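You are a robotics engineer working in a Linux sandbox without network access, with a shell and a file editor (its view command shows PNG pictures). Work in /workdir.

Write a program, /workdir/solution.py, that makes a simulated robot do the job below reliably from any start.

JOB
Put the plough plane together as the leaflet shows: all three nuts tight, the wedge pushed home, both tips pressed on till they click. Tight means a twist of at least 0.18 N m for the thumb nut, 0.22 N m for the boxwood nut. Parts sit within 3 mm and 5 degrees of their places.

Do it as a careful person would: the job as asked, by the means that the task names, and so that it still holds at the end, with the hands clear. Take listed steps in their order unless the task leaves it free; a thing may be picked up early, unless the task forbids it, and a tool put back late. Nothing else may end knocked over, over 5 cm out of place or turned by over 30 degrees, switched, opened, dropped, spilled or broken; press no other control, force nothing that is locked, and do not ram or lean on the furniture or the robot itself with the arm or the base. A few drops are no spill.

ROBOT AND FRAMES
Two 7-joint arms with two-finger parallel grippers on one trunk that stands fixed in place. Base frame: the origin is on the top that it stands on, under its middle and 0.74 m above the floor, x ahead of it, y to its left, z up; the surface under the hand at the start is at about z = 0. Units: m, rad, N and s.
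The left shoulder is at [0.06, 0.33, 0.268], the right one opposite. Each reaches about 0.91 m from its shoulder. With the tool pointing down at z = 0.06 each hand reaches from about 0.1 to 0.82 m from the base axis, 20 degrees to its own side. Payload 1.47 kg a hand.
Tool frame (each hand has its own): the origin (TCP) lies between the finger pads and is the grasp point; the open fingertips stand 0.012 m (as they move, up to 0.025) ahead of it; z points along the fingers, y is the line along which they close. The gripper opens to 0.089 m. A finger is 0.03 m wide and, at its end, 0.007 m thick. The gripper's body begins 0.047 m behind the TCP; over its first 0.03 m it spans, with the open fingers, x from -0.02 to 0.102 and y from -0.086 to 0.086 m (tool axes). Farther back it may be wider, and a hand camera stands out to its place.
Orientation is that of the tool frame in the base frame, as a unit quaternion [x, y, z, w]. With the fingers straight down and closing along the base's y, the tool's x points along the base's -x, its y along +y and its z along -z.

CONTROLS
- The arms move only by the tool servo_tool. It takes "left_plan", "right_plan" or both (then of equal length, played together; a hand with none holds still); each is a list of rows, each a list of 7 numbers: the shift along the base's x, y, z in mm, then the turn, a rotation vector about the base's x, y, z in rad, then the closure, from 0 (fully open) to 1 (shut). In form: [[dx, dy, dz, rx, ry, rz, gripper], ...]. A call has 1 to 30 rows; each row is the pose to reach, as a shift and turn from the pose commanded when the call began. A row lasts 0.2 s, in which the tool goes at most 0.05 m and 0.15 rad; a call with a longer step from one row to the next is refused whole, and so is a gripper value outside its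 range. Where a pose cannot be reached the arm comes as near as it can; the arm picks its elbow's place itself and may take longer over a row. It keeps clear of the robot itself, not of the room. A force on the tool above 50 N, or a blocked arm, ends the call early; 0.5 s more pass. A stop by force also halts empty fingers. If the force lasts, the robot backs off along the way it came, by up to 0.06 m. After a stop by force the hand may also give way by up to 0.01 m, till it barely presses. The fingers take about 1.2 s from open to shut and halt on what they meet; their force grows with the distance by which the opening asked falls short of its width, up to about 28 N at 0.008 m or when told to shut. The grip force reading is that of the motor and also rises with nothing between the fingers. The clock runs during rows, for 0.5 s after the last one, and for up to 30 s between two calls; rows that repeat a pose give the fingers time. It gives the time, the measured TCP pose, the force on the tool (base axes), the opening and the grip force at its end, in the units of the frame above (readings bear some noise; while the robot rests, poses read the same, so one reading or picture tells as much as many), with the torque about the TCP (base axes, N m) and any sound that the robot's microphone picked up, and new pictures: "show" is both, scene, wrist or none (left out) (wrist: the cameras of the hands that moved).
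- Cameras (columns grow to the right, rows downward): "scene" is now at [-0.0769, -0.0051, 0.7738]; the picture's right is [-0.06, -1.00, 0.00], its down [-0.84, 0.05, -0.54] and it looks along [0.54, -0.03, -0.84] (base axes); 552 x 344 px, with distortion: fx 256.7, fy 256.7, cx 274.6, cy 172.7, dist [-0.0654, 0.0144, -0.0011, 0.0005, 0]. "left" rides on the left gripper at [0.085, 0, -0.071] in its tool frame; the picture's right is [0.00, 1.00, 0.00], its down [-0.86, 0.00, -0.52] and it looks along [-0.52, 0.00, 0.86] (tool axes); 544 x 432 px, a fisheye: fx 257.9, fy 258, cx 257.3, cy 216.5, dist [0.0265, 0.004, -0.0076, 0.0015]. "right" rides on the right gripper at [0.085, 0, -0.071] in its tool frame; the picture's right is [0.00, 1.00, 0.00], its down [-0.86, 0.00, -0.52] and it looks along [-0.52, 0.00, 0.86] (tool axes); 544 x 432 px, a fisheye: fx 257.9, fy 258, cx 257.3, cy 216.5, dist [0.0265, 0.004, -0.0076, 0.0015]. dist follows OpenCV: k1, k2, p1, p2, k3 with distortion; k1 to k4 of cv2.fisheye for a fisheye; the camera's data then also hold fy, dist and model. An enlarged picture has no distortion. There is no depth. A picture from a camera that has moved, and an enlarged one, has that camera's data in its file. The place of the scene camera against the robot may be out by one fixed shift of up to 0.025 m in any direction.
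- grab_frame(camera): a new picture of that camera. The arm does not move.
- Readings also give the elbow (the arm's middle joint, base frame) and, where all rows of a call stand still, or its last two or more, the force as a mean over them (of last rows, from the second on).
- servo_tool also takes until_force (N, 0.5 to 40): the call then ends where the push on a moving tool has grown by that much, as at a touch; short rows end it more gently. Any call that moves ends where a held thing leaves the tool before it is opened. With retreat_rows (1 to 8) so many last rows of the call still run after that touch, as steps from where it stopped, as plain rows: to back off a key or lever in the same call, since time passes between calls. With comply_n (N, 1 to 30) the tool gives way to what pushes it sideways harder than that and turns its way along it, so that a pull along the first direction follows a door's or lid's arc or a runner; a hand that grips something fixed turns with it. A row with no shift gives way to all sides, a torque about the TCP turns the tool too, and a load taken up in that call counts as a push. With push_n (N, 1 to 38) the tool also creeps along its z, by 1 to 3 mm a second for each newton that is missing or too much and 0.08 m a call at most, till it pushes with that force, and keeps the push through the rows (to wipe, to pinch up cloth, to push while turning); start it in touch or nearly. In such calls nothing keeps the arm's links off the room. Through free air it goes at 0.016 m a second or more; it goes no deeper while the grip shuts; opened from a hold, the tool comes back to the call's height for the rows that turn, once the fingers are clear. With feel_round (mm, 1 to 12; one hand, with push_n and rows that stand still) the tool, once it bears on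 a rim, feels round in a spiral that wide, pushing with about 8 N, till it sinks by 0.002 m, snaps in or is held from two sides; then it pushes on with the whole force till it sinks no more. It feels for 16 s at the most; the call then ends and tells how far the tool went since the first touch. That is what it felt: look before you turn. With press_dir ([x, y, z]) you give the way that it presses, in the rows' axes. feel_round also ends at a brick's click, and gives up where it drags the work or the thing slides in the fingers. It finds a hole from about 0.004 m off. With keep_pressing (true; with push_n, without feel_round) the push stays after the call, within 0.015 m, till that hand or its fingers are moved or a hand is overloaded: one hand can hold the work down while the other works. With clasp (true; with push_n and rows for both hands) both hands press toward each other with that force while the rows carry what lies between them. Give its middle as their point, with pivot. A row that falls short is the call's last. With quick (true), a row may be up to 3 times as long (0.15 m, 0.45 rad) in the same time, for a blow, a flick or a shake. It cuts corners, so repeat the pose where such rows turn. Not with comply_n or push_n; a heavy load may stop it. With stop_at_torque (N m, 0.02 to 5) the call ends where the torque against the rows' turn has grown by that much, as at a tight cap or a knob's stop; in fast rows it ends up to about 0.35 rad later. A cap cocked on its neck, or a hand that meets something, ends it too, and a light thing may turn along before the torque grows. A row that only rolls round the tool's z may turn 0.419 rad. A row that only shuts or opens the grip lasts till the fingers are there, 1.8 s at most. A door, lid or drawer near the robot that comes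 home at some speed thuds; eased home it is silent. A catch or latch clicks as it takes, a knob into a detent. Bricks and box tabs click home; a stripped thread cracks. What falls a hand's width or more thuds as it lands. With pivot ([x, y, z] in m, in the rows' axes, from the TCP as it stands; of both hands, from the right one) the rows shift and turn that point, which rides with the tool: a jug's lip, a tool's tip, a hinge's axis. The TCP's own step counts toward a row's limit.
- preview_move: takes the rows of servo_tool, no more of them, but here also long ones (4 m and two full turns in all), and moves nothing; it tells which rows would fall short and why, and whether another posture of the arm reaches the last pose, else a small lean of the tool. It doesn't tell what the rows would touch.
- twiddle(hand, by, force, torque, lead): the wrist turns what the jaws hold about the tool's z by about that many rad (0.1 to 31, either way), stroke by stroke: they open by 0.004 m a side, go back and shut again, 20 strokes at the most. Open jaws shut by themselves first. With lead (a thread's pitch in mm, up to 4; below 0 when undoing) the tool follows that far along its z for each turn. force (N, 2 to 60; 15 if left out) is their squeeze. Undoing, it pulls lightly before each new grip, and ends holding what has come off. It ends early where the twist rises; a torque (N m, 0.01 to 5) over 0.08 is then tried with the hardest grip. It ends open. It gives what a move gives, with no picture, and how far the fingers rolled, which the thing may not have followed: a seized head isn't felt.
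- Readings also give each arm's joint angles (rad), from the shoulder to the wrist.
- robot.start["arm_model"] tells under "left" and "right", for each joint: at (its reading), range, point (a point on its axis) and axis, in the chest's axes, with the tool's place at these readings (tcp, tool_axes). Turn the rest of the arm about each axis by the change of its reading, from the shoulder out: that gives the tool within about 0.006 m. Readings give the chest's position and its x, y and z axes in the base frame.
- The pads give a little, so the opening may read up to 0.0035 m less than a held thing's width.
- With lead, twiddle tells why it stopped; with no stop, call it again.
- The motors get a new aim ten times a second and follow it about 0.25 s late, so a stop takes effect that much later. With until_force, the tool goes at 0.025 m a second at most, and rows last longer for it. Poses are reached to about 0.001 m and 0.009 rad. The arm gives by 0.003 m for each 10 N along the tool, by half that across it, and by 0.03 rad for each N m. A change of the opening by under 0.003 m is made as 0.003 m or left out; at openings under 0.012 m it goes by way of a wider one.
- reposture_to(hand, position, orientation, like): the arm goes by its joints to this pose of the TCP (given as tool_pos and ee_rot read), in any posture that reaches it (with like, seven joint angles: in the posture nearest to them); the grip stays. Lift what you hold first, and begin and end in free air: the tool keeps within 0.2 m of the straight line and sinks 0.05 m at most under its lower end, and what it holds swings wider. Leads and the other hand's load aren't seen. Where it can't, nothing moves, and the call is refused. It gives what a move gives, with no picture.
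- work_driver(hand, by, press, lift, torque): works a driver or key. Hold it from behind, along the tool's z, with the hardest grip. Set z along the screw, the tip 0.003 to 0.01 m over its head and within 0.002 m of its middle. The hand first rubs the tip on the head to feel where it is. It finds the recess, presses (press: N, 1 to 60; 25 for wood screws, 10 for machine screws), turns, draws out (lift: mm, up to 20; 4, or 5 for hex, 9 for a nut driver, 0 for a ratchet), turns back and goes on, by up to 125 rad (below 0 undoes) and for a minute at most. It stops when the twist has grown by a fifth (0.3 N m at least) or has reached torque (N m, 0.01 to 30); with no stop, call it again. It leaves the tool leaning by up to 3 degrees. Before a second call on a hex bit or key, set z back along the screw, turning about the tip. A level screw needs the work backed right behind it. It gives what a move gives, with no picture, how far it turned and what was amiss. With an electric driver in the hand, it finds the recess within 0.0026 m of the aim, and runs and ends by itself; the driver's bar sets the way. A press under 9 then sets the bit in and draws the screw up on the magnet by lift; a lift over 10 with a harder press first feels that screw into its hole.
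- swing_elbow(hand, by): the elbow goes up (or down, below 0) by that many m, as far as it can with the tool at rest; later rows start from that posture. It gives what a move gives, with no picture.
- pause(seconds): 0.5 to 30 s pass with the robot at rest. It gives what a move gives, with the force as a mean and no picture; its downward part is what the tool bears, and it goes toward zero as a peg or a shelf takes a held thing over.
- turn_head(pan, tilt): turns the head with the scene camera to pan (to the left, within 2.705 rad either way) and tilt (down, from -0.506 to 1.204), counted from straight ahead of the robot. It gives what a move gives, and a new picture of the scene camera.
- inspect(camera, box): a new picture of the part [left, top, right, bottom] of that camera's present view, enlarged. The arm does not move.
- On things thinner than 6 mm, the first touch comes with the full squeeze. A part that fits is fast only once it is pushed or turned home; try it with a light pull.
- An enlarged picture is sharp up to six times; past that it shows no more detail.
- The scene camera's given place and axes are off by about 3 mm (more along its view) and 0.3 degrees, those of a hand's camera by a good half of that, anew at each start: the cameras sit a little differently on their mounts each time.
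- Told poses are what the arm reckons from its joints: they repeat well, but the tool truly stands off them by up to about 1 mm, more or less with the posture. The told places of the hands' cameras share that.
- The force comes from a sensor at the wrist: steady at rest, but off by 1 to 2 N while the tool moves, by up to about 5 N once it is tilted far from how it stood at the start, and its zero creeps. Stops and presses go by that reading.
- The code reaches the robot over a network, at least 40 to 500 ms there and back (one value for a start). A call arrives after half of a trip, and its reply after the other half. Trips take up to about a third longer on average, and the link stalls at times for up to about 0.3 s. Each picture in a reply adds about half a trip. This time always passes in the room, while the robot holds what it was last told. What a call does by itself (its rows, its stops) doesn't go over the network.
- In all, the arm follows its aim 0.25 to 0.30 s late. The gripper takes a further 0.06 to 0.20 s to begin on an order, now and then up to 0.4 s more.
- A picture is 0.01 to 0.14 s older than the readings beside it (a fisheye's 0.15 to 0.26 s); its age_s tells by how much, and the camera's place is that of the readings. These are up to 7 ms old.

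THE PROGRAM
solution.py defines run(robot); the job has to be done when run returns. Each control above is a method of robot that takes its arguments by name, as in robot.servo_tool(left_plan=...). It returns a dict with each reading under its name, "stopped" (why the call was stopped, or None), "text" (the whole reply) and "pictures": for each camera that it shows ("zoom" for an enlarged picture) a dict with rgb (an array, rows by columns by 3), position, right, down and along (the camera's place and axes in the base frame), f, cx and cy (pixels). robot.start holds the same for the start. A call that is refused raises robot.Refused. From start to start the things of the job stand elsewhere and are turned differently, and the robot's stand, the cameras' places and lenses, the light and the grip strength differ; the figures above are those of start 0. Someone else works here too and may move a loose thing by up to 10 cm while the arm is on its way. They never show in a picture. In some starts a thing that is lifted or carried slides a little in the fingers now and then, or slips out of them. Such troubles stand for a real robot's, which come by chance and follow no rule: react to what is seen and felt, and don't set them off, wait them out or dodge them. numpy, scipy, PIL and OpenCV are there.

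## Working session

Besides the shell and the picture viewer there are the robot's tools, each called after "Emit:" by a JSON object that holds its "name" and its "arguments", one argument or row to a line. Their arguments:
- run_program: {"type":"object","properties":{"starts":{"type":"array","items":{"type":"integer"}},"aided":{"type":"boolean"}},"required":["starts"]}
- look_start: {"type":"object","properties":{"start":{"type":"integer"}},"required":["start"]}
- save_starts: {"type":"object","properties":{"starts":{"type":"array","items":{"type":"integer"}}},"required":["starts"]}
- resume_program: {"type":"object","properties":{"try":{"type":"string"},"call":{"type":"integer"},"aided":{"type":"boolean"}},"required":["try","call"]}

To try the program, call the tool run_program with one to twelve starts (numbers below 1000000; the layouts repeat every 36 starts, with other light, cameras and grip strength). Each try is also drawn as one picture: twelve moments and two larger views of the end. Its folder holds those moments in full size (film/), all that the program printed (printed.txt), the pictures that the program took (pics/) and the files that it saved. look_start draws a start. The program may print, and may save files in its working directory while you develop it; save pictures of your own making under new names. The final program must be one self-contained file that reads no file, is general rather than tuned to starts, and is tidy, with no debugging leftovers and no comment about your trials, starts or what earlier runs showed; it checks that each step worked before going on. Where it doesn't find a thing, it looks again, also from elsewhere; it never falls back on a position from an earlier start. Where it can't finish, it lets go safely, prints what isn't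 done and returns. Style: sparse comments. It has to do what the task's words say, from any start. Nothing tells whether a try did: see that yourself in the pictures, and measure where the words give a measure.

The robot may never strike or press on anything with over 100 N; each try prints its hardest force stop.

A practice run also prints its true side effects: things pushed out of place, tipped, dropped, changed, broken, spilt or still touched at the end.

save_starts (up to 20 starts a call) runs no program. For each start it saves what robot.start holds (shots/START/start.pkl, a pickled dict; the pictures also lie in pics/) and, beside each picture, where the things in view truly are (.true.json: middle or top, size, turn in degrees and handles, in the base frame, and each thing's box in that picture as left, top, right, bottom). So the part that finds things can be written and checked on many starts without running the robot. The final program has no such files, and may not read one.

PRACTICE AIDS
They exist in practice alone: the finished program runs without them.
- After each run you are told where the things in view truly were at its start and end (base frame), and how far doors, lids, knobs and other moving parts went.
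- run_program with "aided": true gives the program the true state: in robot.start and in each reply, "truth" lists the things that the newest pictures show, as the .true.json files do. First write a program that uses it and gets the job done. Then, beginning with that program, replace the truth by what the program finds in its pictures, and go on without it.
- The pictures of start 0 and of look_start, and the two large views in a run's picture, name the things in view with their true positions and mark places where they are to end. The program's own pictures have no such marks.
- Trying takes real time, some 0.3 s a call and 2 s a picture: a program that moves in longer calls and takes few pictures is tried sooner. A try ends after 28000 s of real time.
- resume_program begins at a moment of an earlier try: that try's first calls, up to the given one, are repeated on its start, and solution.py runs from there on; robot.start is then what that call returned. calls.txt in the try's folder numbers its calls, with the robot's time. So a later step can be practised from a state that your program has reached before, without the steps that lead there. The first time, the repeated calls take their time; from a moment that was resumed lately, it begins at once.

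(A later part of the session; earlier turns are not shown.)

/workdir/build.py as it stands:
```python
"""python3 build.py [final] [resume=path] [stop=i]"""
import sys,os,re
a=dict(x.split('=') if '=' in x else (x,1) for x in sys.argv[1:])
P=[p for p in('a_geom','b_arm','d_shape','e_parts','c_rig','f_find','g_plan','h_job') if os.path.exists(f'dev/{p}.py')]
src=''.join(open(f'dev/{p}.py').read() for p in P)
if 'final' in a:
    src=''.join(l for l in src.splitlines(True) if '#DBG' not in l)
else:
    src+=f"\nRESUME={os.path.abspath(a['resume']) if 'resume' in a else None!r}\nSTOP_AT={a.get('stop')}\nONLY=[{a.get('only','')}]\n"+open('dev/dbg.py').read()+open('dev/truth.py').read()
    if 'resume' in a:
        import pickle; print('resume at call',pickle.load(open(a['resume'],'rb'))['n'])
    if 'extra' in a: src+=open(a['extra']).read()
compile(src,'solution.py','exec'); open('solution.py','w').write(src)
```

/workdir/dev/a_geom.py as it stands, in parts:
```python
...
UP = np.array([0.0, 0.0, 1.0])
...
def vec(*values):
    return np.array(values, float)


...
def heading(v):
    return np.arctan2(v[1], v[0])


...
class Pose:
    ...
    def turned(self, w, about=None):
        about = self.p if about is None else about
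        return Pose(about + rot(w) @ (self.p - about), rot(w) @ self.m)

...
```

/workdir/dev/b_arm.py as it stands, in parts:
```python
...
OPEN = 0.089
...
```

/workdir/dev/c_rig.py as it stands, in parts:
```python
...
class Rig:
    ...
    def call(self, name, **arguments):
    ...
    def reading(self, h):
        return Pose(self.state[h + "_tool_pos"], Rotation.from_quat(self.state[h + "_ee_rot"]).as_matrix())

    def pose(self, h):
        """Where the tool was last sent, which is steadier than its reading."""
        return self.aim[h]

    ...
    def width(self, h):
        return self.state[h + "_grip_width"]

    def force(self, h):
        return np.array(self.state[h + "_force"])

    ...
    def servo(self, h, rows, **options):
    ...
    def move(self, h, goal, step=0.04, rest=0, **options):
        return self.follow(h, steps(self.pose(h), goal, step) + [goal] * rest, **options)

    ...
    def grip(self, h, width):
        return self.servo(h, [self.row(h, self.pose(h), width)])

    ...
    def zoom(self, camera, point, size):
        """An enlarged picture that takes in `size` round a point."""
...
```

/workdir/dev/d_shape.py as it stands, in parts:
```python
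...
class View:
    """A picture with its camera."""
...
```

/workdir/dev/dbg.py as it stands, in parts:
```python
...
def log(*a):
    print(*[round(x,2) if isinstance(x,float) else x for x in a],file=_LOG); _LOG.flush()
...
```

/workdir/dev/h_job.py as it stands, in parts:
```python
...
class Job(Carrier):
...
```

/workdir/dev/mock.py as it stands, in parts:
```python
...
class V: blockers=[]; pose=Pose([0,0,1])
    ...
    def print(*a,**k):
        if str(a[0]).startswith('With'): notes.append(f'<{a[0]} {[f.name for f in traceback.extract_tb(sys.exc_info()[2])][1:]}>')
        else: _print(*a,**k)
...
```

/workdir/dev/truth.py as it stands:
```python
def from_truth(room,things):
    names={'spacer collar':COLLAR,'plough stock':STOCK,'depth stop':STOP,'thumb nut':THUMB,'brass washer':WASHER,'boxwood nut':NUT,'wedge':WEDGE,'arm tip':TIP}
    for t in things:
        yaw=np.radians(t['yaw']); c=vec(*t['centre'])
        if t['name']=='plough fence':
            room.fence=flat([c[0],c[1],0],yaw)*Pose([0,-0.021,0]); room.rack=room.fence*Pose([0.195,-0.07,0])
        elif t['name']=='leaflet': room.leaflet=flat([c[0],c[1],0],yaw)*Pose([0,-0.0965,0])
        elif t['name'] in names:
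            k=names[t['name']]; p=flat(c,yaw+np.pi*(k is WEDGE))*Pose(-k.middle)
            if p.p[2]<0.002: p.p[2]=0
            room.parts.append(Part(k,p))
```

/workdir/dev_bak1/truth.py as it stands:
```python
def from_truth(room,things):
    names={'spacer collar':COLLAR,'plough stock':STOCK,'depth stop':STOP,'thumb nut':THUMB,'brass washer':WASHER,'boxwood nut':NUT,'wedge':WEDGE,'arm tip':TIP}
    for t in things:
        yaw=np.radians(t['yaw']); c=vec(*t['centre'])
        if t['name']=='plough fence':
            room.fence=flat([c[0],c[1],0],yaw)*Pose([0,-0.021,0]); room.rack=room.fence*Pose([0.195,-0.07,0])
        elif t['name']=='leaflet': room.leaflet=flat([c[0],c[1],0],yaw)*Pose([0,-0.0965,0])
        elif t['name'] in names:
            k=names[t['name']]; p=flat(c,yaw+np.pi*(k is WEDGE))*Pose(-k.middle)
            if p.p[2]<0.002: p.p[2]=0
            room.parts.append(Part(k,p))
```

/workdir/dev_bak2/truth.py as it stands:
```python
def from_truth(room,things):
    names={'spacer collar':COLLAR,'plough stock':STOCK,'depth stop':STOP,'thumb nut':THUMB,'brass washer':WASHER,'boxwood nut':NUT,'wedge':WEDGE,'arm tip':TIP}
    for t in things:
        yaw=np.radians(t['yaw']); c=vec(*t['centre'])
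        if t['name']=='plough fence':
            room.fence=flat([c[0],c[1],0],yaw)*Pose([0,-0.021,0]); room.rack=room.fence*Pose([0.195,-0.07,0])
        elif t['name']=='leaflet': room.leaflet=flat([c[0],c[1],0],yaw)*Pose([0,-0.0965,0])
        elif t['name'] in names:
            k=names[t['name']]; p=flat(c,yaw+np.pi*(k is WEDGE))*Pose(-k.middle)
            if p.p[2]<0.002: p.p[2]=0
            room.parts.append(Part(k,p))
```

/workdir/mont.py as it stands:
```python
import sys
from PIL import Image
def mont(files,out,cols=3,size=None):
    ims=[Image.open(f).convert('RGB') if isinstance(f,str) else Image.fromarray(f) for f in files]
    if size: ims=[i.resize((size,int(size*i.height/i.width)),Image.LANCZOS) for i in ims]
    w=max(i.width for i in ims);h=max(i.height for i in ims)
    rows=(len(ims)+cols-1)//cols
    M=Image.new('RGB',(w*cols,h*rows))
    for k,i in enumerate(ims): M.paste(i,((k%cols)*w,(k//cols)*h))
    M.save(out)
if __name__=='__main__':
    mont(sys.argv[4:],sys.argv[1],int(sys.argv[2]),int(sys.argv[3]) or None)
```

```bash
cd /workdir && cat runs/032_start132/log.txt | cut -c1-250 | head -90; ls runs/031_start132 | head -30
```

```text
T0 [-0.09  0.07  0.00]
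  #1 t248.4 r519 servo right_plan=1 p[0.3715,0.191,0.1136] F[0.3,3.0,1.7] T[-0.06,0.06,0.0] w0.0258 g10.9
grip 0.02 [-0.06  0.06  0.00] 10.9
  #2 t249.6 r522 servo right_plan=3 p[0.3717,0.1909,0.1135] F[0.5,3.0,1.6] T[-0.03,0.06,0.04] w0.0258 g10.1
  T [-0.03  0.06  0.04]
  #3 t250.8 r526 servo right_plan=3 p[0.372,0.1909,0.1134] F[2.1,4.4,0.7] T[0.05,0.03,0.05] w0.0258 g10.6
  T [0.05 0.03 0.05]
  #4 t252.0 r531 servo right_plan=3 p[0.3719,0.1908,0.1133] F[1.7,4.4,0.8] T[0.01,0.01,0.01] w0.0255 g10.5
  T [0.01 0.01 0.01]
  #5 t253.2 r535 servo right_plan=3 p[0.3719,0.1911,0.1134] F[2.4,4.5,0.8] T[-0.02,0.06,0.0] w0.0255 g10.4
  T [-0.02  0.06  0.00]
  #6 t254.4 r540 servo right_plan=3 p[0.3719,0.1911,0.1133] F[2.1,4.2,0.9] T[0.01,0.03,0.06] w0.0255 g10.3
  T [0.01 0.03 0.06]
  #7 t255.7 r544 servo right_plan=3 p[0.3717,0.1914,0.1133] F[2.0,4.5,0.7] T[0.01,0.02,0.06] w0.0255 g9.8
  T [0.01 0.02 0.06]
  #8 t257.1 r549 servo right_plan=1 p[0.3717,0.1913,0.1131] F[0.2,0.3,-0.2] T[-0.05,0.05,0.0] w0.0319 g0.1
  #9 t258.1 r551 servo right_plan=2 p[0.3714,0.1907,0.1127] F[0.2,0.3,-0.2] T[-0.05,0.04,0.0] w0.0319 g0.1
  #10 t259.9 r556 servo right_plan=1 p[0.3716,0.191,0.1128] F[1.1,3.0,-0.1] T[-0.05,0.08,-0.02] w0.0258 g17.1
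grip 0.02 [-0.05  0.08 -0.02] 17.1
  #11 t261.1 r560 servo right_plan=3 p[0.3718,0.191,0.1128] F[1.4,3.0,-0.3] T[-0.02,0.06,0.07] w0.0258 g17.1
  T [-0.02  0.06  0.07]
  #12 t262.3 r564 servo right_plan=3 p[0.3718,0.1911,0.1129] F[1.1,2.9,-0.1] T[0.02,0.04,0.06] w0.0258 g16.8
  T [0.02 0.04 0.06]
  #13 t263.5 r568 servo right_plan=3 p[0.3721,0.191,0.1128] F[2.4,3.9,-0.2] T[0.03,0.03,0.05] w0.0255 g17.3
  T [0.03 0.03 0.05]
  #14 t264.7 r572 servo right_plan=3 p[0.3721,0.1913,0.1129] F[2.6,4.5,-0.3] T[0.03,0.04,0.07] w0.0255 g16.7
  T [0.03 0.04 0.07]
  #15 t266.0 r577 servo right_plan=3 p[0.3722,0.1913,0.113] F[2.5,4.6,-0.1] T[0.07,-0.01,0.05] w0.0255 g16.4
  T [ 0.07 -0.01  0.05]
  #16 t267.2 r580 servo right_plan=3 p[0.3722,0.1913,0.1131] F[2.8,4.3,-0.3] T[0.06,0.02,0.07] w0.0255 g16.8
  T [0.06 0.02 0.07]
  #17 t269.1 r584 servo right_plan=1 p[0.3722,0.1914,0.113] F[0.3,0.1,-0.3] T[-0.02,0.05,0.0] w0.0315 g0.0
  #18 t270.1 r585 servo right_plan=2 p[0.3722,0.1905,0.1132] F[0.3,0.3,0.0] T[-0.06,0.06,0.0] w0.0315 g0.1
  #19 t271.4 r588 servo right_plan=1 p[0.3722,0.191,0.1134] F[1.2,1.5,-0.1] T[0.02,0.04,0.0] w0.0258 g22.2
grip 0 [0.02 0.04 0.00] 22.2
  #20 t272.6 r592 servo right_plan=3 p[0.3719,0.191,0.1129] F[2.2,2.4,0.0] T[0.0,0.01,0.07] w0.0258 g21.6
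  T [0.00 0.01 0.07]
  #21 t273.8 r595 servo right_plan=3 p[0.372,0.191,0.1129] F[1.3,2.8,0.0] T[0.01,0.04,0.07] w0.0258 g22.0
  T [0.01 0.04 0.07]
  #22 t275.0 r599 servo right_plan=3 p[0.372,0.1911,0.1129] F[1.1,3.1,-0.2] T[0.03,-0.02,0.01] w0.0255 g21.8
  T [ 0.03 -0.02  0.01]
  #23 t276.2 r604 servo right_plan=3 p[0.372,0.1912,0.113] F[2.8,4.3,-0.1] T[-0.01,0.04,0.06] w0.0255 g21.9
  T [-0.01  0.04  0.06]
  #24 t277.4 r609 servo right_plan=3 p[0.372,0.1914,0.113] F[2.7,4.8,-0.2] T[0.03,0.01,0.07] w0.0255 g21.3
  T [0.03 0.01 0.07]
  #25 t278.6 r612 servo right_plan=3 p[0.372,0.1914,0.113] F[2.6,4.4,-0.1] T[0.02,0.02,0.07] w0.0255 g22.0
  T [0.02 0.02 0.07]
  #26 t280.3 r618 servo right_plan=1 p[0.372,0.1914,0.1129] F[0.4,0.2,-0.2] T[-0.04,0.07,-0.01] w0.0315 g0.1
  #27 t281.3 r619 servo right_plan=2 p[0.3714,0.1907,0.1125] F[0.4,0.4,-0.1] T[-0.07,0.06,0.0] w0.0315 g0.1
  #28 t287.5 r638 twidd by=0.5 lead=1.0 torque=0.25 force=15 p[0.3728,0.1923,0.113] F[0.3,0.3,-0.2] T[-0.05,0.04,0.0] w0.0388 g0.0 fingers rolled: 0.506 strokes: 1
  #29 t294.0 r661 twidd by=0.5 lead=1.0 torque=0.25 force=30 p[0.3739,0.193,0.1129] F[-1.3,1.0,-0.8] T[0.0,0.08,0.0] w0.0388 g0.1 fingers rolled: 0.506 strokes: 1
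  #30 t300.2 r684 twidd by=0.5 lead=1.0 torque=0.25 force=60 p[0.3753,0.1929,0.1126] F[-1.0,1.3,-0.5] T[0.05,0.11,-0.02] w0.0384 g0.1 fingers rolled: 0.506 strokes: 1
calls.txt
ck0.pkl
ck1.pkl
ck2.pkl
ck3.pkl
ck4.pkl
film
film.png
log.txt
o019_look.jpg
o024_bring.jpg
o030_gap.jpg
o032_look.jpg
o036_bring.jpg
o042_gap.jpg
o048_look.jpg
o053_bring.jpg
o059_gap.jpg
o064_look.jpg
o068_bring.jpg
o074_gap.jpg
o077_look.jpg
o081_bring.jpg
o113_gap.jpg
o123_gap.jpg
o133_gap.jpg
o143_gap.jpg
o152_gap.jpg
o162_gap.jpg
pics
```

```bash
cd /workdir && ls runs/031_start132 | grep -v "^v\|^o\|^ck"; cat runs/031_start132/printed.txt | head -30; cat dev/lib.py; python3 - <<'E'
import pickle,glob
for f in sorted(glob.glob('runs/031_start132/v*.pkl')):
    d=pickle.load(open(f,'rb'))
    t=[t for t in d['truth'] if t['name']=='thumb nut']
    if int(f[-7:-4])>70 and t: print(f[-8:],t[0]['centre'],t[0]['yaw'],t[0]['tilt'],t[0].keys() if f.endswith('113.pkl') else '')
E
```

```text
calls.txt
film
film.png
log.txt
pics
printed.txt
solution.py
With the thumb nut: the thumb nut is not tight on its seat.
With the thumb nut: the thumb nut is not tight on its seat.
With the thumb nut: the thumb nut is not tight on its seat.
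With the thumb nut: the thumb nut is not tight on its seat.
With the thumb nut: the thumb nut is not tight on its seat.
With the thumb nut: the thumb nut is not tight on its seat.
With the thumb nut: servo_tool was refused: row 11 steps farther than a row can; nothing moved.
With the thumb nut: servo_tool was refused: row 11 steps farther than a row can; nothing moved.
With the thumb nut: servo_tool was refused: row 11 steps farther than a row can; nothing moved.
With the thumb nut: servo_tool was refused: row 11 steps farther than a row can; nothing moved.
With the thumb nut: servo_tool was refused: row 11 steps farther than a row can; nothing moved.
With the thumb nut: servo_tool was refused: row 11 steps farther than a row can; nothing moved.
With the thumb nut: servo_tool was refused: row 11 steps farther than a row can; nothing moved.
With the thumb nut: servo_tool was refused: row 11 steps farther than a row can; nothing moved.
Stopped: the thumb nut could not be fitted. Not done: thumb nut, brass washer, brass washer, boxwood nut, boxwood nut, wedge, arm tip, arm tip.
import sys,pickle,time,glob,json; sys.path.insert(0,'/workdir')
for f in PIECES if 'PIECES' in globals() else ('a_geom','b_arm','d_shape','e_parts'): exec(compile(''.join(l if '#DBG' not in l or f=='f_find' else '\n' for l in open(f'/workdir/dev/{f}.py')),f'/workdir/dev/{f}.py','exec'))
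from mont import mont
np.set_printoptions(precision=2,suppress=True,linewidth=200)
def draw(v,items,scale=1):
    im=v.rgb.copy() if scale==1 else cv2.resize(v.rgb,None,fx=scale,fy=scale,interpolation=cv2.INTER_CUBIC)
    for sh,po,*rest in items:
        o=Outline(v,sh,po,0.001,*rest)
        if len(o.uv)==0: continue
        for p,s in zip(o.uv,o.support()): cv2.circle(im,tuple(np.int32(((p+.5)*scale-.5)*16)),14,(0,255,0) if s else (255,0,0),-1,cv2.LINE_AA,4)
    return im
def start(s): return pickle.load(open(f'/workdir/shots/{s}/start.pkl','rb'))
def tool(st,h): return Pose(st[h+'_tool_pos'],Rotation.from_quat(st[h+'_ee_rot']).as_matrix())
def loadv(f,err=True):
    d=pickle.load(open(f,'rb')); d['rgb']=cv2.imdecode(d['rgb'],1); v=View(d); K={k.name:k for k in (COLLAR,STOCK,STOP,THUMB,WASHER,NUT,WEDGE,TIP)}
    if 'tool' in d:
        t=Pose(*d['tool'][:2]); t=t.shifted(v.pose.p-t(CAMERA.p)); v.tool=t
        if err: v.pose=v.pose.shifted(t.m@d['lens_error'])
        v.blockers=[(hand_shape(d['tool'][2]),t)]; v.width=d['tool'][2]
    v.parts=[(K[n],Pose(p,m),held,fitted) for n,p,m,held,fitted in d['parts']]; v.room=[None if x is None else Pose(*x) for x in d['room']]
    return v
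def note(*a): pass
v074.pkl [0.28, -0.079, 0.008] 164.0 0 
v077.pkl [0.28, -0.079, 0.008] 164.0 0 
v081.pkl [0.375, 0.19, 0.121] -77.0 0 
v113.pkl [0.375, 0.189, 0.09] -85.0 0 dict_keys(['name', 'centre', 'size', 'yaw', 'tilt', 'foot_top_z'])
v123.pkl [0.376, 0.19, 0.09] -103.0 0 
v133.pkl [0.375, 0.189, 0.09] -106.0 0 
v143.pkl [0.376, 0.189, 0.09] -109.0 0 
v152.pkl [0.376, 0.19, 0.09] -108.0 0 
v162.pkl [0.375, 0.19, 0.09] -109.0 0 
```

```bash
cd /workdir && cat > /tmp/x.py <<'E'

def run(robot):
    job=Job(robot); rig=job.rig; h='right'
    rig.closure[h]=1-rig.width(h)/OPEN
    for c in ('scene','right','left'): rig.lens[c]=View(rig.call('grab_frame',camera=c)['pictures'][c]); rig.lens_error[c]=np.zeros(3)
    def T(): return np.array(rig.state[h+'_ft_torque'])
    def see():
        rig.zoom(h,rig.pose(h)([0,0,.02]),.08); log('TRUTH',[(t['name'][:7],t['centre'],t['yaw']) for t in rig.truth if t['name'] in('thumb nut',)],'hand',np.degrees(heading(rig.reading(h).m[:,0])))
    rig.move(h,Pose(vec(.3748,.1895,.1135),rig.pose(h).m))
    m0=rig.pose(h).m
    def back():
        rig.grip(h,0.032); rig.move(h,Pose(vec(.3748,.1895,.1135),m0)); see()
    see()
    rig.grip(h,0)
    for i in range(10):
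        rig.move(h,rig.pose(h).turned(-UP*0.1)); log('  T',T())
        if i%3==2: rig.call('pause',seconds=1.5); see()
    back()
    for rate_,lim in ((0.05,0.25),(0.14,0.25),(0.4,0.25)):
        rig.grip(h,0)
        n=int(1.0/rate_)
        rig.servo(h,[[0,0,0,0,0,-rate_*(i+1),1.0] for i in range(n)],stop_at_torque=lim); see()
        back()
E
python3 build.py extra=/tmp/x.py
```

```text
(no output)
```

Emit:
{"name": "resume_program", "arguments": {
  "try": "runs/031_start132",
  "call": 107,
  "aided": true
}}

```text
start 132: the program ran to its end; ended at 293 s after 43 calls; force stops 0; side effects: none; picture: runs/034_start132/film.png
truly, at the start (base frame, m): plough stock middle [0.471, 0.409, 0.02], turned 54.0 degrees; wedge middle [0.578, 0.314, 0.006], turned 178.0 degrees; depth stop middle [0.258, 0.247, 0.009], turned -64.0 degrees; spacer collar middle [0.531, 0.162, 0.006], turned -35.0 degrees; brass washer middle [0.191, 0.099, 0.019], turned -135.0 degrees; spacer collar middle [0.526, 0.079, 0.006], turned -61.0 degrees; brass washer middle [0.152, 0.06, 0.019], turned -135.0 degrees; thumb nut middle [0.28, -0.079, 0.008], turned 164.0 degrees; boxwood nut middle [0.034, 0.108, 0.008], turned -121.0 degrees; arm tip middle [0.216, 0.211, 0.009], turned -58.0 degrees; boxwood nut middle [0.312, 0.048, 0.008], turned 71.0 degrees; arm tip middle [0.289, 0.195, 0.009], turned -164.0 degrees; plough fence middle [0.393, 0.173, 0.061], turned -135.0 degrees; leaflet middle [0.591, -0.052, 0.133], turned -135.0 degrees
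truly, at the end (base frame, m): plough stock middle [0.379, 0.187, 0.07], turned -135.0 degrees; wedge middle [0.578, 0.314, 0.006], turned 178.0 degrees; depth stop middle [0.381, 0.185, 0.086], turned -135.0 degrees; spacer collar middle [0.421, 0.23, 0.044], turned -18.0 degrees; brass washer middle [0.191, 0.099, 0.019], turned -135.0 degrees; brass washer middle [0.152, 0.06, 0.019], turned -135.0 degrees; thumb nut middle [0.376, 0.19, 0.09], turned -100.0 degrees; boxwood nut middle [0.034, 0.108, 0.008], turned -121.0 degrees; arm tip middle [0.216, 0.211, 0.009], turned -58.0 degrees; boxwood nut middle [0.312, 0.048, 0.008], turned 71.0 degrees; arm tip middle [0.289, 0.195, 0.009], turned -164.0 degrees; plough fence middle [0.393, 0.172, 0.061], turned -135.0 degrees; leaflet middle [0.591, -0.052, 0.133], turned -135.0 degrees
```

```bash
cd /workdir && cat runs/034_start132/log.txt | grep -v "^  T " | cut -c1-250 | sed 's/ servo right_plan//'
```

```text
  #1 tNone r4 grab_ camera=scene  taken
  #2 tNone r6 grab_ camera=right  taken
  #3 tNone r8 grab_ camera=left  taken
  #4 t248.4 r10=1 p[0.3751,0.1893,0.1135] F[0.5,0.3,-0.1] T[-0.06,0.08,0.0] w0.0319 g0.0
TRUTH [('thumb n', [0.375, 0.19, 0.09], -85.0)] hand 149.15
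  #6 t249.7 r15=1 p[0.375,0.1894,0.1134] F[0.6,0.4,-0.1] T[-0.06,0.08,0.0] w0.0258 g21.4
  #7 t250.5 r18=1 p[0.3749,0.1894,0.1134] F[0.5,0.3,-0.2] T[-0.05,0.07,0.03] w0.0255 g22.2
  #8 t251.3 r21=1 p[0.3746,0.1896,0.1134] F[0.1,0.6,-0.1] T[-0.04,0.08,0.09] w0.0255 g21.8
  #9 t252.1 r25=1 p[0.375,0.1893,0.1133] F[0.2,0.1,0.0] T[-0.06,0.08,0.13] w0.0255 g22.4
  #10 t254.2 r31 pause seconds=1.5 p[0.375,0.1893,0.1133] F[0.7,-0.2,-0.2] T[-0.06,0.06,0.04] w0.0255 g22.0
TRUTH [('thumb n', [0.375, 0.19, 0.09], -91.0)] hand 131.99
  #12 t255.1 r38=1 p[0.3747,0.1897,0.1133] F[0.8,0.7,-0.1] T[-0.07,0.06,0.14] w0.0255 g21.8
  #13 t255.9 r42=1 p[0.3749,0.1894,0.1133] F[0.2,0.0,-0.2] T[-0.05,0.05,0.17] w0.0258 g22.2
  #14 t256.8 r46=1 p[0.3748,0.1895,0.1133] F[0.4,0.5,-0.1] T[-0.03,0.08,0.1] w0.0258 g21.8
  #15 t258.8 r52 pause seconds=1.5 p[0.3748,0.1895,0.1133] F[0.0,1.0,-0.2] T[-0.03,0.08,0.07] w0.0258 g21.8
TRUTH [('thumb n', [0.375, 0.19, 0.09], -97.0)] hand 115.07
  #17 t259.8 r57=1 p[0.3749,0.1891,0.1132] F[0.1,0.6,-0.1] T[-0.05,0.07,0.08] w0.0255 g22.2
  #18 t260.6 r60=1 p[0.3749,0.189,0.1132] F[0.3,0.5,-0.2] T[-0.07,0.1,0.16] w0.0255 g22.2
  #19 t261.4 r63=1 p[0.3748,0.1893,0.1132] F[-0.1,-1.5,0.5] T[-0.08,0.06,0.1] w0.0258 g21.9
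  #20 t263.5 r70 pause seconds=1.5 p[0.3748,0.1893,0.1132] F[0.6,0.1,0.0] T[-0.06,0.07,0.05] w0.0258 g22.3
TRUTH [('thumb n', [0.375, 0.19, 0.09], -98.0)] hand 97.54
  #22 t264.4 r75=1 p[0.3748,0.1896,0.1132] F[0.6,0.6,-0.2] T[-0.04,0.04,0.1] w0.0258 g22.4
  #23 t265.4 r79=1 p[0.3741,0.1898,0.1131] F[-1.3,0.9,-0.3] T[-0.03,0.09,0.0] w0.0315 g0.2
  #24 t267.6 r85=8 p[0.3759,0.1896,0.1131] F[0.5,0.3,-0.3] T[-0.05,0.08,0.0] w0.0319 g0.1
TRUTH [('thumb n', [0.376, 0.189, 0.09], -98.0)] hand 149.15
  #26 t269.0 r89=1 p[0.3758,0.1897,0.1135] F[0.4,0.1,0.1] T[-0.05,0.08,0.01] w0.0255 g21.5
  #27 t275.6 r115=20 stop_at_torque=0.25 p[0.3756,0.1893,0.1133] F[0.3,0.3,-0.1] T[-0.06,0.06,0.12] w0.0258 g21.8
TRUTH [('thumb n', [0.376, 0.19, 0.09], -100.0)] hand 91.94
  #29 t276.7 r123=1 p[0.3749,0.1895,0.1129] F[-1.5,1.2,-0.3] T[-0.02,0.1,0.0] w0.0315 g0.1
  #30 t279.0 r129=8 p[0.3764,0.1891,0.1132] F[0.3,0.1,-0.2] T[-0.03,0.05,0.0] w0.0319 g0.1
TRUTH [('thumb n', [0.376, 0.19, 0.09], -99.0)] hand 149.04
  #32 t280.3 r134=1 p[0.3758,0.1896,0.1135] F[-0.1,-0.2,-0.2] T[-0.07,0.08,0.02] w0.0255 g22.1
  #33 t283.5 r146=7 stop_at_torque=0.25 p[0.3755,0.1893,0.1133] F[-0.3,0.3,0.0] T[-0.06,0.07,0.1] w0.0258 g22.0
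TRUTH [('thumb n', [0.376, 0.19, 0.09], -100.0)] hand 93.24
  #35 t284.9 r152=1 p[0.376,0.19,0.1132] F[-1.9,1.4,-0.3] T[-0.02,0.06,0.0] w0.0315 g0.1
  #36 t287.1 r157=8 p[0.3758,0.1892,0.1137] F[0.4,0.2,-0.3] T[-0.04,0.06,0.0] w0.0319 g0.1
TRUTH [('thumb n', [0.376, 0.19, 0.09], -100.0)] hand 149.04
  #38 t288.6 r161=1 p[0.376,0.1891,0.1137] F[0.6,0.7,0.1] T[-0.04,0.05,0.02] w0.0255 g21.5
  #39 t289.8 r166=2 stop_at_torque=0.25 p[0.3755,0.1893,0.1135] F[-1.5,0.4,-0.2] T[0.03,0.1,0.08] w0.0255 g21.8
TRUTH [('thumb n', [0.375, 0.19, 0.09], -100.0)] hand 103.4
  #41 t291.0 r174=1 p[0.3758,0.1889,0.1137] F[-0.2,0.5,-0.3] T[-0.05,0.08,0.0] w0.0315 g0.1
  #42 t292.8 r179=6 p[0.3763,0.1888,0.1136] F[0.3,0.2,-0.3] T[-0.03,0.05,0.0] w0.0319 g0.0
TRUTH [('thumb n', [0.376, 0.19, 0.09], -100.0)] hand 149.04
```

```bash
cd /workdir && grep -h "the torque" runs/031_start118/log.txt | cut -c1-420; cat runs/031_start118/calls.txt | sed -n 100,112p | cut -c1-200
```

```text
  #124 t307.1 r735 servo left_plan=12 stop_at_torque=0.08 p[0.5001,-0.031,0.1141] F[0.0,0.8,0.2] T[-0.1,0.03,-0.01] w0.0255 g11.0 stopped in row 3 (left hand): the torque grew by the amount asked; the commanded pose is now the measured one
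  #126 t322.1 r770 twidd by=3 lead=1.0 torque=0.25 p[0.5005,-0.0306,0.1135] F[-0.1,0.4,0.2] T[-0.06,-0.01,0.01] w0.0387 g0.0 fingers rolled: 0.175 strokes: 2 stopped: the twist at the wrist rose to the torque asked for
  #182 t459.6 r1075 servo left_plan=14 stop_at_torque=0.1 p[0.5601,-0.0356,0.1108] F[-0.1,0.0,0.1] T[-0.11,0.03,0.0] w0.0393 g11.1 stopped in row 5 (left hand): the torque grew by the amount asked; the commanded pose is now the measured one
  #184 t475.4 r1105 twidd by=3 lead=1.7999999999999998 torque=0.3 p[0.5615,-0.0353,0.111] F[-0.2,0.7,0.0] T[-0.1,-0.02,0.01] w0.0593 g0.0 fingers rolled: 0.349 strokes: 2 stopped: the twist at the wrist rose to the torque asked for
  #224 t584.1 r1367 servo left_plan=14 stop_at_torque=0.1 p[0.4393,-0.0354,0.111] F[-0.6,-0.5,0.2] T[-0.04,0.01,-0.05] w0.04 g11.5 stopped in row 6 (left hand): the torque grew by the amount asked; the commanded pose is now the measured one
  #226 t599.4 r1404 twidd by=3 lead=1.7999999999999998 torque=0.3 p[0.4399,-0.0349,0.1105] F[-0.2,0.5,0.0] T[-0.08,-0.02,0.02] w0.0593 g0.0 fingers rolled: 0.349 strokes: 2 stopped: the twist at the wrist rose to the torque asked for
100 227.7 s servo_tool
101 229.3 s servo_tool
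102 234.1 s servo_tool
103 236.8 s servo_tool
104 238.2 s servo_tool
105 239.1 s servo_tool
106 240.3 s servo_tool
107 243.7 s servo_tool
108 247.2 s servo_tool
109 251.0 s servo_tool
110 254.9 s servo_tool
111 258.9 s servo_tool
112 262.9 s servo_tool
```

```bash
cd /workdir && cat > /tmp/x.py <<'E'

def run(robot):
    job=Job(robot); rig=job.rig; h='left'
    rig.closure[h]=1-rig.width(h)/OPEN
    for c in ('scene','right','left'): rig.lens[c]=View(rig.call('grab_frame',camera=c)['pictures'][c]); rig.lens_error[c]=np.zeros(3)
    def T(): return np.array(rig.state[h+'_ft_torque'])
    def see():
        rig.zoom(h,rig.pose(h)([0,0,.02]),.08); log('TRUTH',[(t['name'][:7],t['centre'],t['yaw']) for t in rig.truth if t['name'] in('thumb nut',)],'hand',np.degrees(heading(rig.reading(h).m[:,0])),'Tz',T()[2])
    see()
    rig.call('twiddle',hand=h,by=3,lead=1.0,torque=0.25); rig.aim[h]=rig.reading(h); see()
    home=rig.pose(h)
    rig.grip(h,0)
    for i in range(12):
        rig.move(h,rig.pose(h).turned(UP*0.06)); see()
    rig.grip(h,0.032); rig.grip(h,0)
    for i in range(22):
        rig.move(h,rig.pose(h).turned(-UP*0.06)); see()
    for lim in (0.2,0.25,0.3,0.35):
        rig.grip(h,0.032); rig.move(h,home); rig.grip(h,0)
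        rig.servo(h,[[0,0,0,0,0,-0.1*(i+1),1.0] for i in range(8)],stop_at_torque=lim); see()
E
python3 build.py extra=/tmp/x.py
```

```text
(no output)
```

Emit:
{"name": "resume_program", "arguments": {
  "try": "runs/031_start118",
  "call": 125,
  "aided": true
}}

```text
start 118: the program ran to its end; ended at 390 s after 97 calls; force stops 0; side effects: pp thumb is still touched; picture: runs/035_start118/film.png
truly, at the start (base frame, m): plough stock middle [0.732, 0.12, 0.02], turned -17.0 degrees; wedge middle [0.597, -0.138, 0.006], turned -2.0 degrees; depth stop middle [0.341, 0.041, 0.017], turned -131.0 degrees; spacer collar middle [0.379, 0.02, 0.006], turned -171.0 degrees; brass washer middle [0.305, 0.035, 0.019], turned -180.0 degrees; spacer collar middle [0.53, 0.082, 0.006], turned -136.0 degrees; brass washer middle [0.25, 0.035, 0.019], turned 180.0 degrees; thumb nut middle [0.229, -0.151, 0.008], turned 89.0 degrees; boxwood nut middle [0.304, 0.166, 0.008], turned -83.0 degrees; arm tip middle [0.083, -0.15, 0.009], turned -133.0 degrees; boxwood nut middle [0.094, -0.001, 0.008], turned 104.0 degrees; arm tip middle [0.411, -0.21, 0.009], turned 157.0 degrees; leaflet middle [0.447, -0.352, 0.133], turned 178.0 degrees; plough fence middle [0.5, -0.056, 0.061], turned 180.0 degrees
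truly, at the end (base frame, m): plough stock middle [0.5, -0.035, 0.07], turned 179.0 degrees; wedge middle [0.597, -0.138, 0.006], turned -2.0 degrees; depth stop middle [0.5, -0.037, 0.086], turned 180.0 degrees; brass washer middle [0.305, 0.035, 0.019], turned -180.0 degrees; brass washer middle [0.25, 0.035, 0.019], turned 180.0 degrees; thumb nut middle [0.5, -0.031, 0.09], turned -100.0 degrees; boxwood nut middle [0.304, 0.166, 0.008], turned -83.0 degrees; arm tip middle [0.083, -0.15, 0.009], turned -133.0 degrees; boxwood nut middle [0.094, -0.001, 0.008], turned 104.0 degrees; arm tip middle [0.411, -0.21, 0.009], turned 157.0 degrees; plough fence middle [0.5, -0.056, 0.061], turned 180.0 degrees; leaflet middle [0.447, -0.352, 0.133], turned 178.0 degrees
```

```bash
cd /workdir && cat runs/035_start118/log.txt | grep "TRUTH \[\|twid\|stop_at" | cut -c1-250 | sed 's/ servo left_plan//'
```

```text
TRUTH [('thumb n', [0.5, -0.031, 0.09], -81.0)] hand 104.29 Tz 0.0
  #5 t322.7 r675 twidd by=3 lead=1.0 torque=0.25 p[0.5007,-0.0307,0.1139] F[0.1,0.2,0.2] T[-0.04,0.01,0.01] w0.0387 g0.1 fingers rolled: 0.175 strokes: 2 stopped: the twist at the wrist rose to the torque asked for
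TRUTH [('thumb n', [0.5, -0.031, 0.09], -96.0)] hand 79.13 Tz 0.01
TRUTH [('thumb n', [0.5, -0.031, 0.09], -96.0)] hand 82.46 Tz -0.04
TRUTH [('thumb n', [0.5, -0.031, 0.09], -95.0)] hand 85.7 Tz -0.16
TRUTH [('thumb n', [0.5, -0.031, 0.09], -93.0)] hand 89.03 Tz -0.14
TRUTH [('thumb n', [0.5, -0.031, 0.09], -90.0)] hand 92.27 Tz -0.11
TRUTH [('thumb n', [0.5, -0.031, 0.09], -86.0)] hand 95.92 Tz -0.07
TRUTH [('thumb n', [0.5, -0.031, 0.09], -83.0)] hand 99.33 Tz -0.07
TRUTH [('thumb n', [0.5, -0.031, 0.09], -79.0)] hand 102.99 Tz -0.06
TRUTH [('thumb n', [0.5, -0.031, 0.09], -76.0)] hand 106.51 Tz -0.03
TRUTH [('thumb n', [0.5, -0.031, 0.09], -72.0)] hand 109.79 Tz -0.02
TRUTH [('thumb n', [0.5, -0.031, 0.09], -69.0)] hand 113.26 Tz -0.01
TRUTH [('thumb n', [0.5, -0.031, 0.09], -66.0)] hand 116.56 Tz -0.02
TRUTH [('thumb n', [0.5, -0.031, 0.091], -62.0)] hand 120.0 Tz -0.02
TRUTH [('thumb n', [0.5, -0.031, 0.09], -65.0)] hand 116.97 Tz 0.05
TRUTH [('thumb n', [0.5, -0.031, 0.09], -69.0)] hand 113.51 Tz 0.04
TRUTH [('thumb n', [0.5, -0.031, 0.09], -72.0)] hand 110.11 Tz 0.06
TRUTH [('thumb n', [0.5, -0.031, 0.09], -76.0)] hand 106.83 Tz 0.05
TRUTH [('thumb n', [0.5, -0.031, 0.09], -79.0)] hand 103.4 Tz 0.07
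TRUTH [('thumb n', [0.5, -0.031, 0.09], -82.0)] hand 99.98 Tz 0.1
TRUTH [('thumb n', [0.5, -0.031, 0.09], -86.0)] hand 96.65 Tz 0.11
TRUTH [('thumb n', [0.5, -0.031, 0.09], -88.0)] hand 93.24 Tz 0.13
TRUTH [('thumb n', [0.5, -0.031, 0.09], -90.0)] hand 89.51 Tz 0.15
TRUTH [('thumb n', [0.5, -0.031, 0.09], -92.0)] hand 86.51 Tz 0.18
TRUTH [('thumb n', [0.5, -0.031, 0.09], -94.0)] hand 82.94 Tz 0.23
TRUTH [('thumb n', [0.5, -0.031, 0.09], -96.0)] hand 79.45 Tz 0.21
TRUTH [('thumb n', [0.5, -0.031, 0.09], -97.0)] hand 75.94 Tz 0.18
TRUTH [('thumb n', [0.5, -0.031, 0.09], -97.0)] hand 72.43 Tz 0.16
TRUTH [('thumb n', [0.5, -0.031, 0.09], -97.0)] hand 68.81 Tz 0.15
TRUTH [('thumb n', [0.5, -0.031, 0.09], -97.0)] hand 65.6 Tz 0.12
TRUTH [('thumb n', [0.5, -0.031, 0.09], -97.0)] hand 61.75 Tz 0.1
TRUTH [('thumb n', [0.5, -0.031, 0.09], -97.0)] hand 58.82 Tz 0.16
TRUTH [('thumb n', [0.5, -0.031, 0.09], -98.0)] hand 55.54 Tz 0.19
TRUTH [('thumb n', [0.5, -0.031, 0.09], -98.0)] hand 51.8 Tz 0.2
TRUTH [('thumb n', [0.5, -0.031, 0.09], -98.0)] hand 48.52 Tz 0.18
TRUTH [('thumb n', [0.5, -0.031, 0.09], -98.0)] hand 45.03 Tz 0.14
  #81 t367.0 r914=8 stop_at_torque=0.2 p[0.5001,-0.0303,0.1134] F[0.3,-0.2,-0.1] T[-0.09,0.04,-0.08] w0.026 g28.5 stopped in row 2 (left hand): the torque grew by the amount asked; the commanded pose is now the measured one
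TRUTH [('thumb n', [0.5, -0.031, 0.09], -97.0)] hand 77.09 Tz -0.08
  #86 t374.1 r937=8 stop_at_torque=0.25 p[0.5017,-0.0301,0.1141] F[2.3,-0.9,0.3] T[-0.08,-0.05,0.2] w0.0255 g28.2
TRUTH [('thumb n', [0.5, -0.031, 0.09], -99.0)] hand 33.97 Tz 0.2
  #91 t381.9 r966=8 stop_at_torque=0.3 p[0.5006,-0.0308,0.1135] F[-0.3,0.2,0.6] T[-0.06,-0.01,0.24] w0.0255 g27.7
TRUTH [('thumb n', [0.5, -0.031, 0.09], -100.0)] hand 33.36 Tz 0.24
  #96 t389.8 r999=8 stop_at_torque=0.35 p[0.5006,-0.0309,0.1139] F[0.1,-0.2,0.0] T[-0.08,0.02,0.22] w0.0255 g27.9
TRUTH [('thumb n', [0.5, -0.031, 0.09], -100.0)] hand 33.24 Tz 0.22
```

```bash
cd /workdir
grep -n "TRUTH new\|FAILED\|slip\|left the" runs/031_start110/log.txt | cut -c1-260; for r in runs/0*; do g=$(grep -oh " g[0-9.]*" $r/log.txt 2>/dev/null | sort -t g -k2 -n | tail -1); echo -n "${r#runs/}:$g  "; done
```

```text
15:    TRUTH new spacer collar [ 378.00 -167.00    6.00] yaw -152.0 tilt 0
20:FAILED the spacer collar was not caught by the fingers ['pick:1600', 'take:1455', 'lose:1390']
71:    TRUTH new plough stock [522.00 147.00  20.00] yaw -13.0 tilt 0
80:    TRUTH new plough stock [491.00  44.00  17.00] yaw -15.0 tilt 156
81:    TRUTH new arm tip [439.00  14.00   9.00] yaw 45.0 tilt 0
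82:  #66 t153.3 r373 servo left_plan=26 p[0.519,0.1417,0.2028] F[-0.7,0.1,0.7] T[-0.02,-0.12,0.0] w0.0037 g1.9 stopped in row 5 (left hand): the held thing left the tool; the commanded pose is now the measured one
83:FAILED the part slipped out of the fingers ['slide_on:1737', 'bring:1654', 'go:1281', 'travel:934', 'follow:758', 'servo:745', 'check_hold:750']
002_start1:  004_start1:  005_start1:  006_start30:  007_start30:  008_start30:  009_start33: g22.5  010_start28:  011_start28: g20.7  012_start19: g21.8  013_start19: g22.4  014_start19:  015_start19:  016_start19: g22.7  017_start19: g0.1  018_start19: g21.9  019_start19: g22.2  020_start19: g22.2  021_start19: g0.2  022_start19: g22.3  023_start19: g22.8  024_start19: g22.8  025_start19: g22.3  026_start37: g0.1  026_start38: g0.1  026_start44: g0.0  026_start45: g0.1  026_start46: g0.0  026_start49: g0.1  026_start53: g0.1  026_start57: g0.2  026_start60: g0.1  026_start65: g0.1  026_start71: g0.1  026_start72: g0.2  027_start73: g22.7  027_start79: g28.7  027_start85: g28.9  027_start91: g28.7  028_start101: g28.8  028_start107: g28.9  028_start108: g28.7  028_start74: g28.7  028_start81: g28.6  028_start82: g28.5  028_start89: g20.5  028_start96: g22.8  029_start107: g28.4  029_start108: g28.5  029_start81: g28.4  029_start89: g20.5  030_start107: g28.8  030_start108: g28.7  030_start81: g28.8  030_start89: g20.4  031_start110: g28.4  031_start116: g28.8  031_start117: g28.5  031_start118: g28.4  031_start125: g28.6  031_start132: g22.6  031_start137: g28.5  031_start143: g28.5  032_start132: g22.2  033_start132: g22.5  034_start132: g22.4  035_start118: g28.5  
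```

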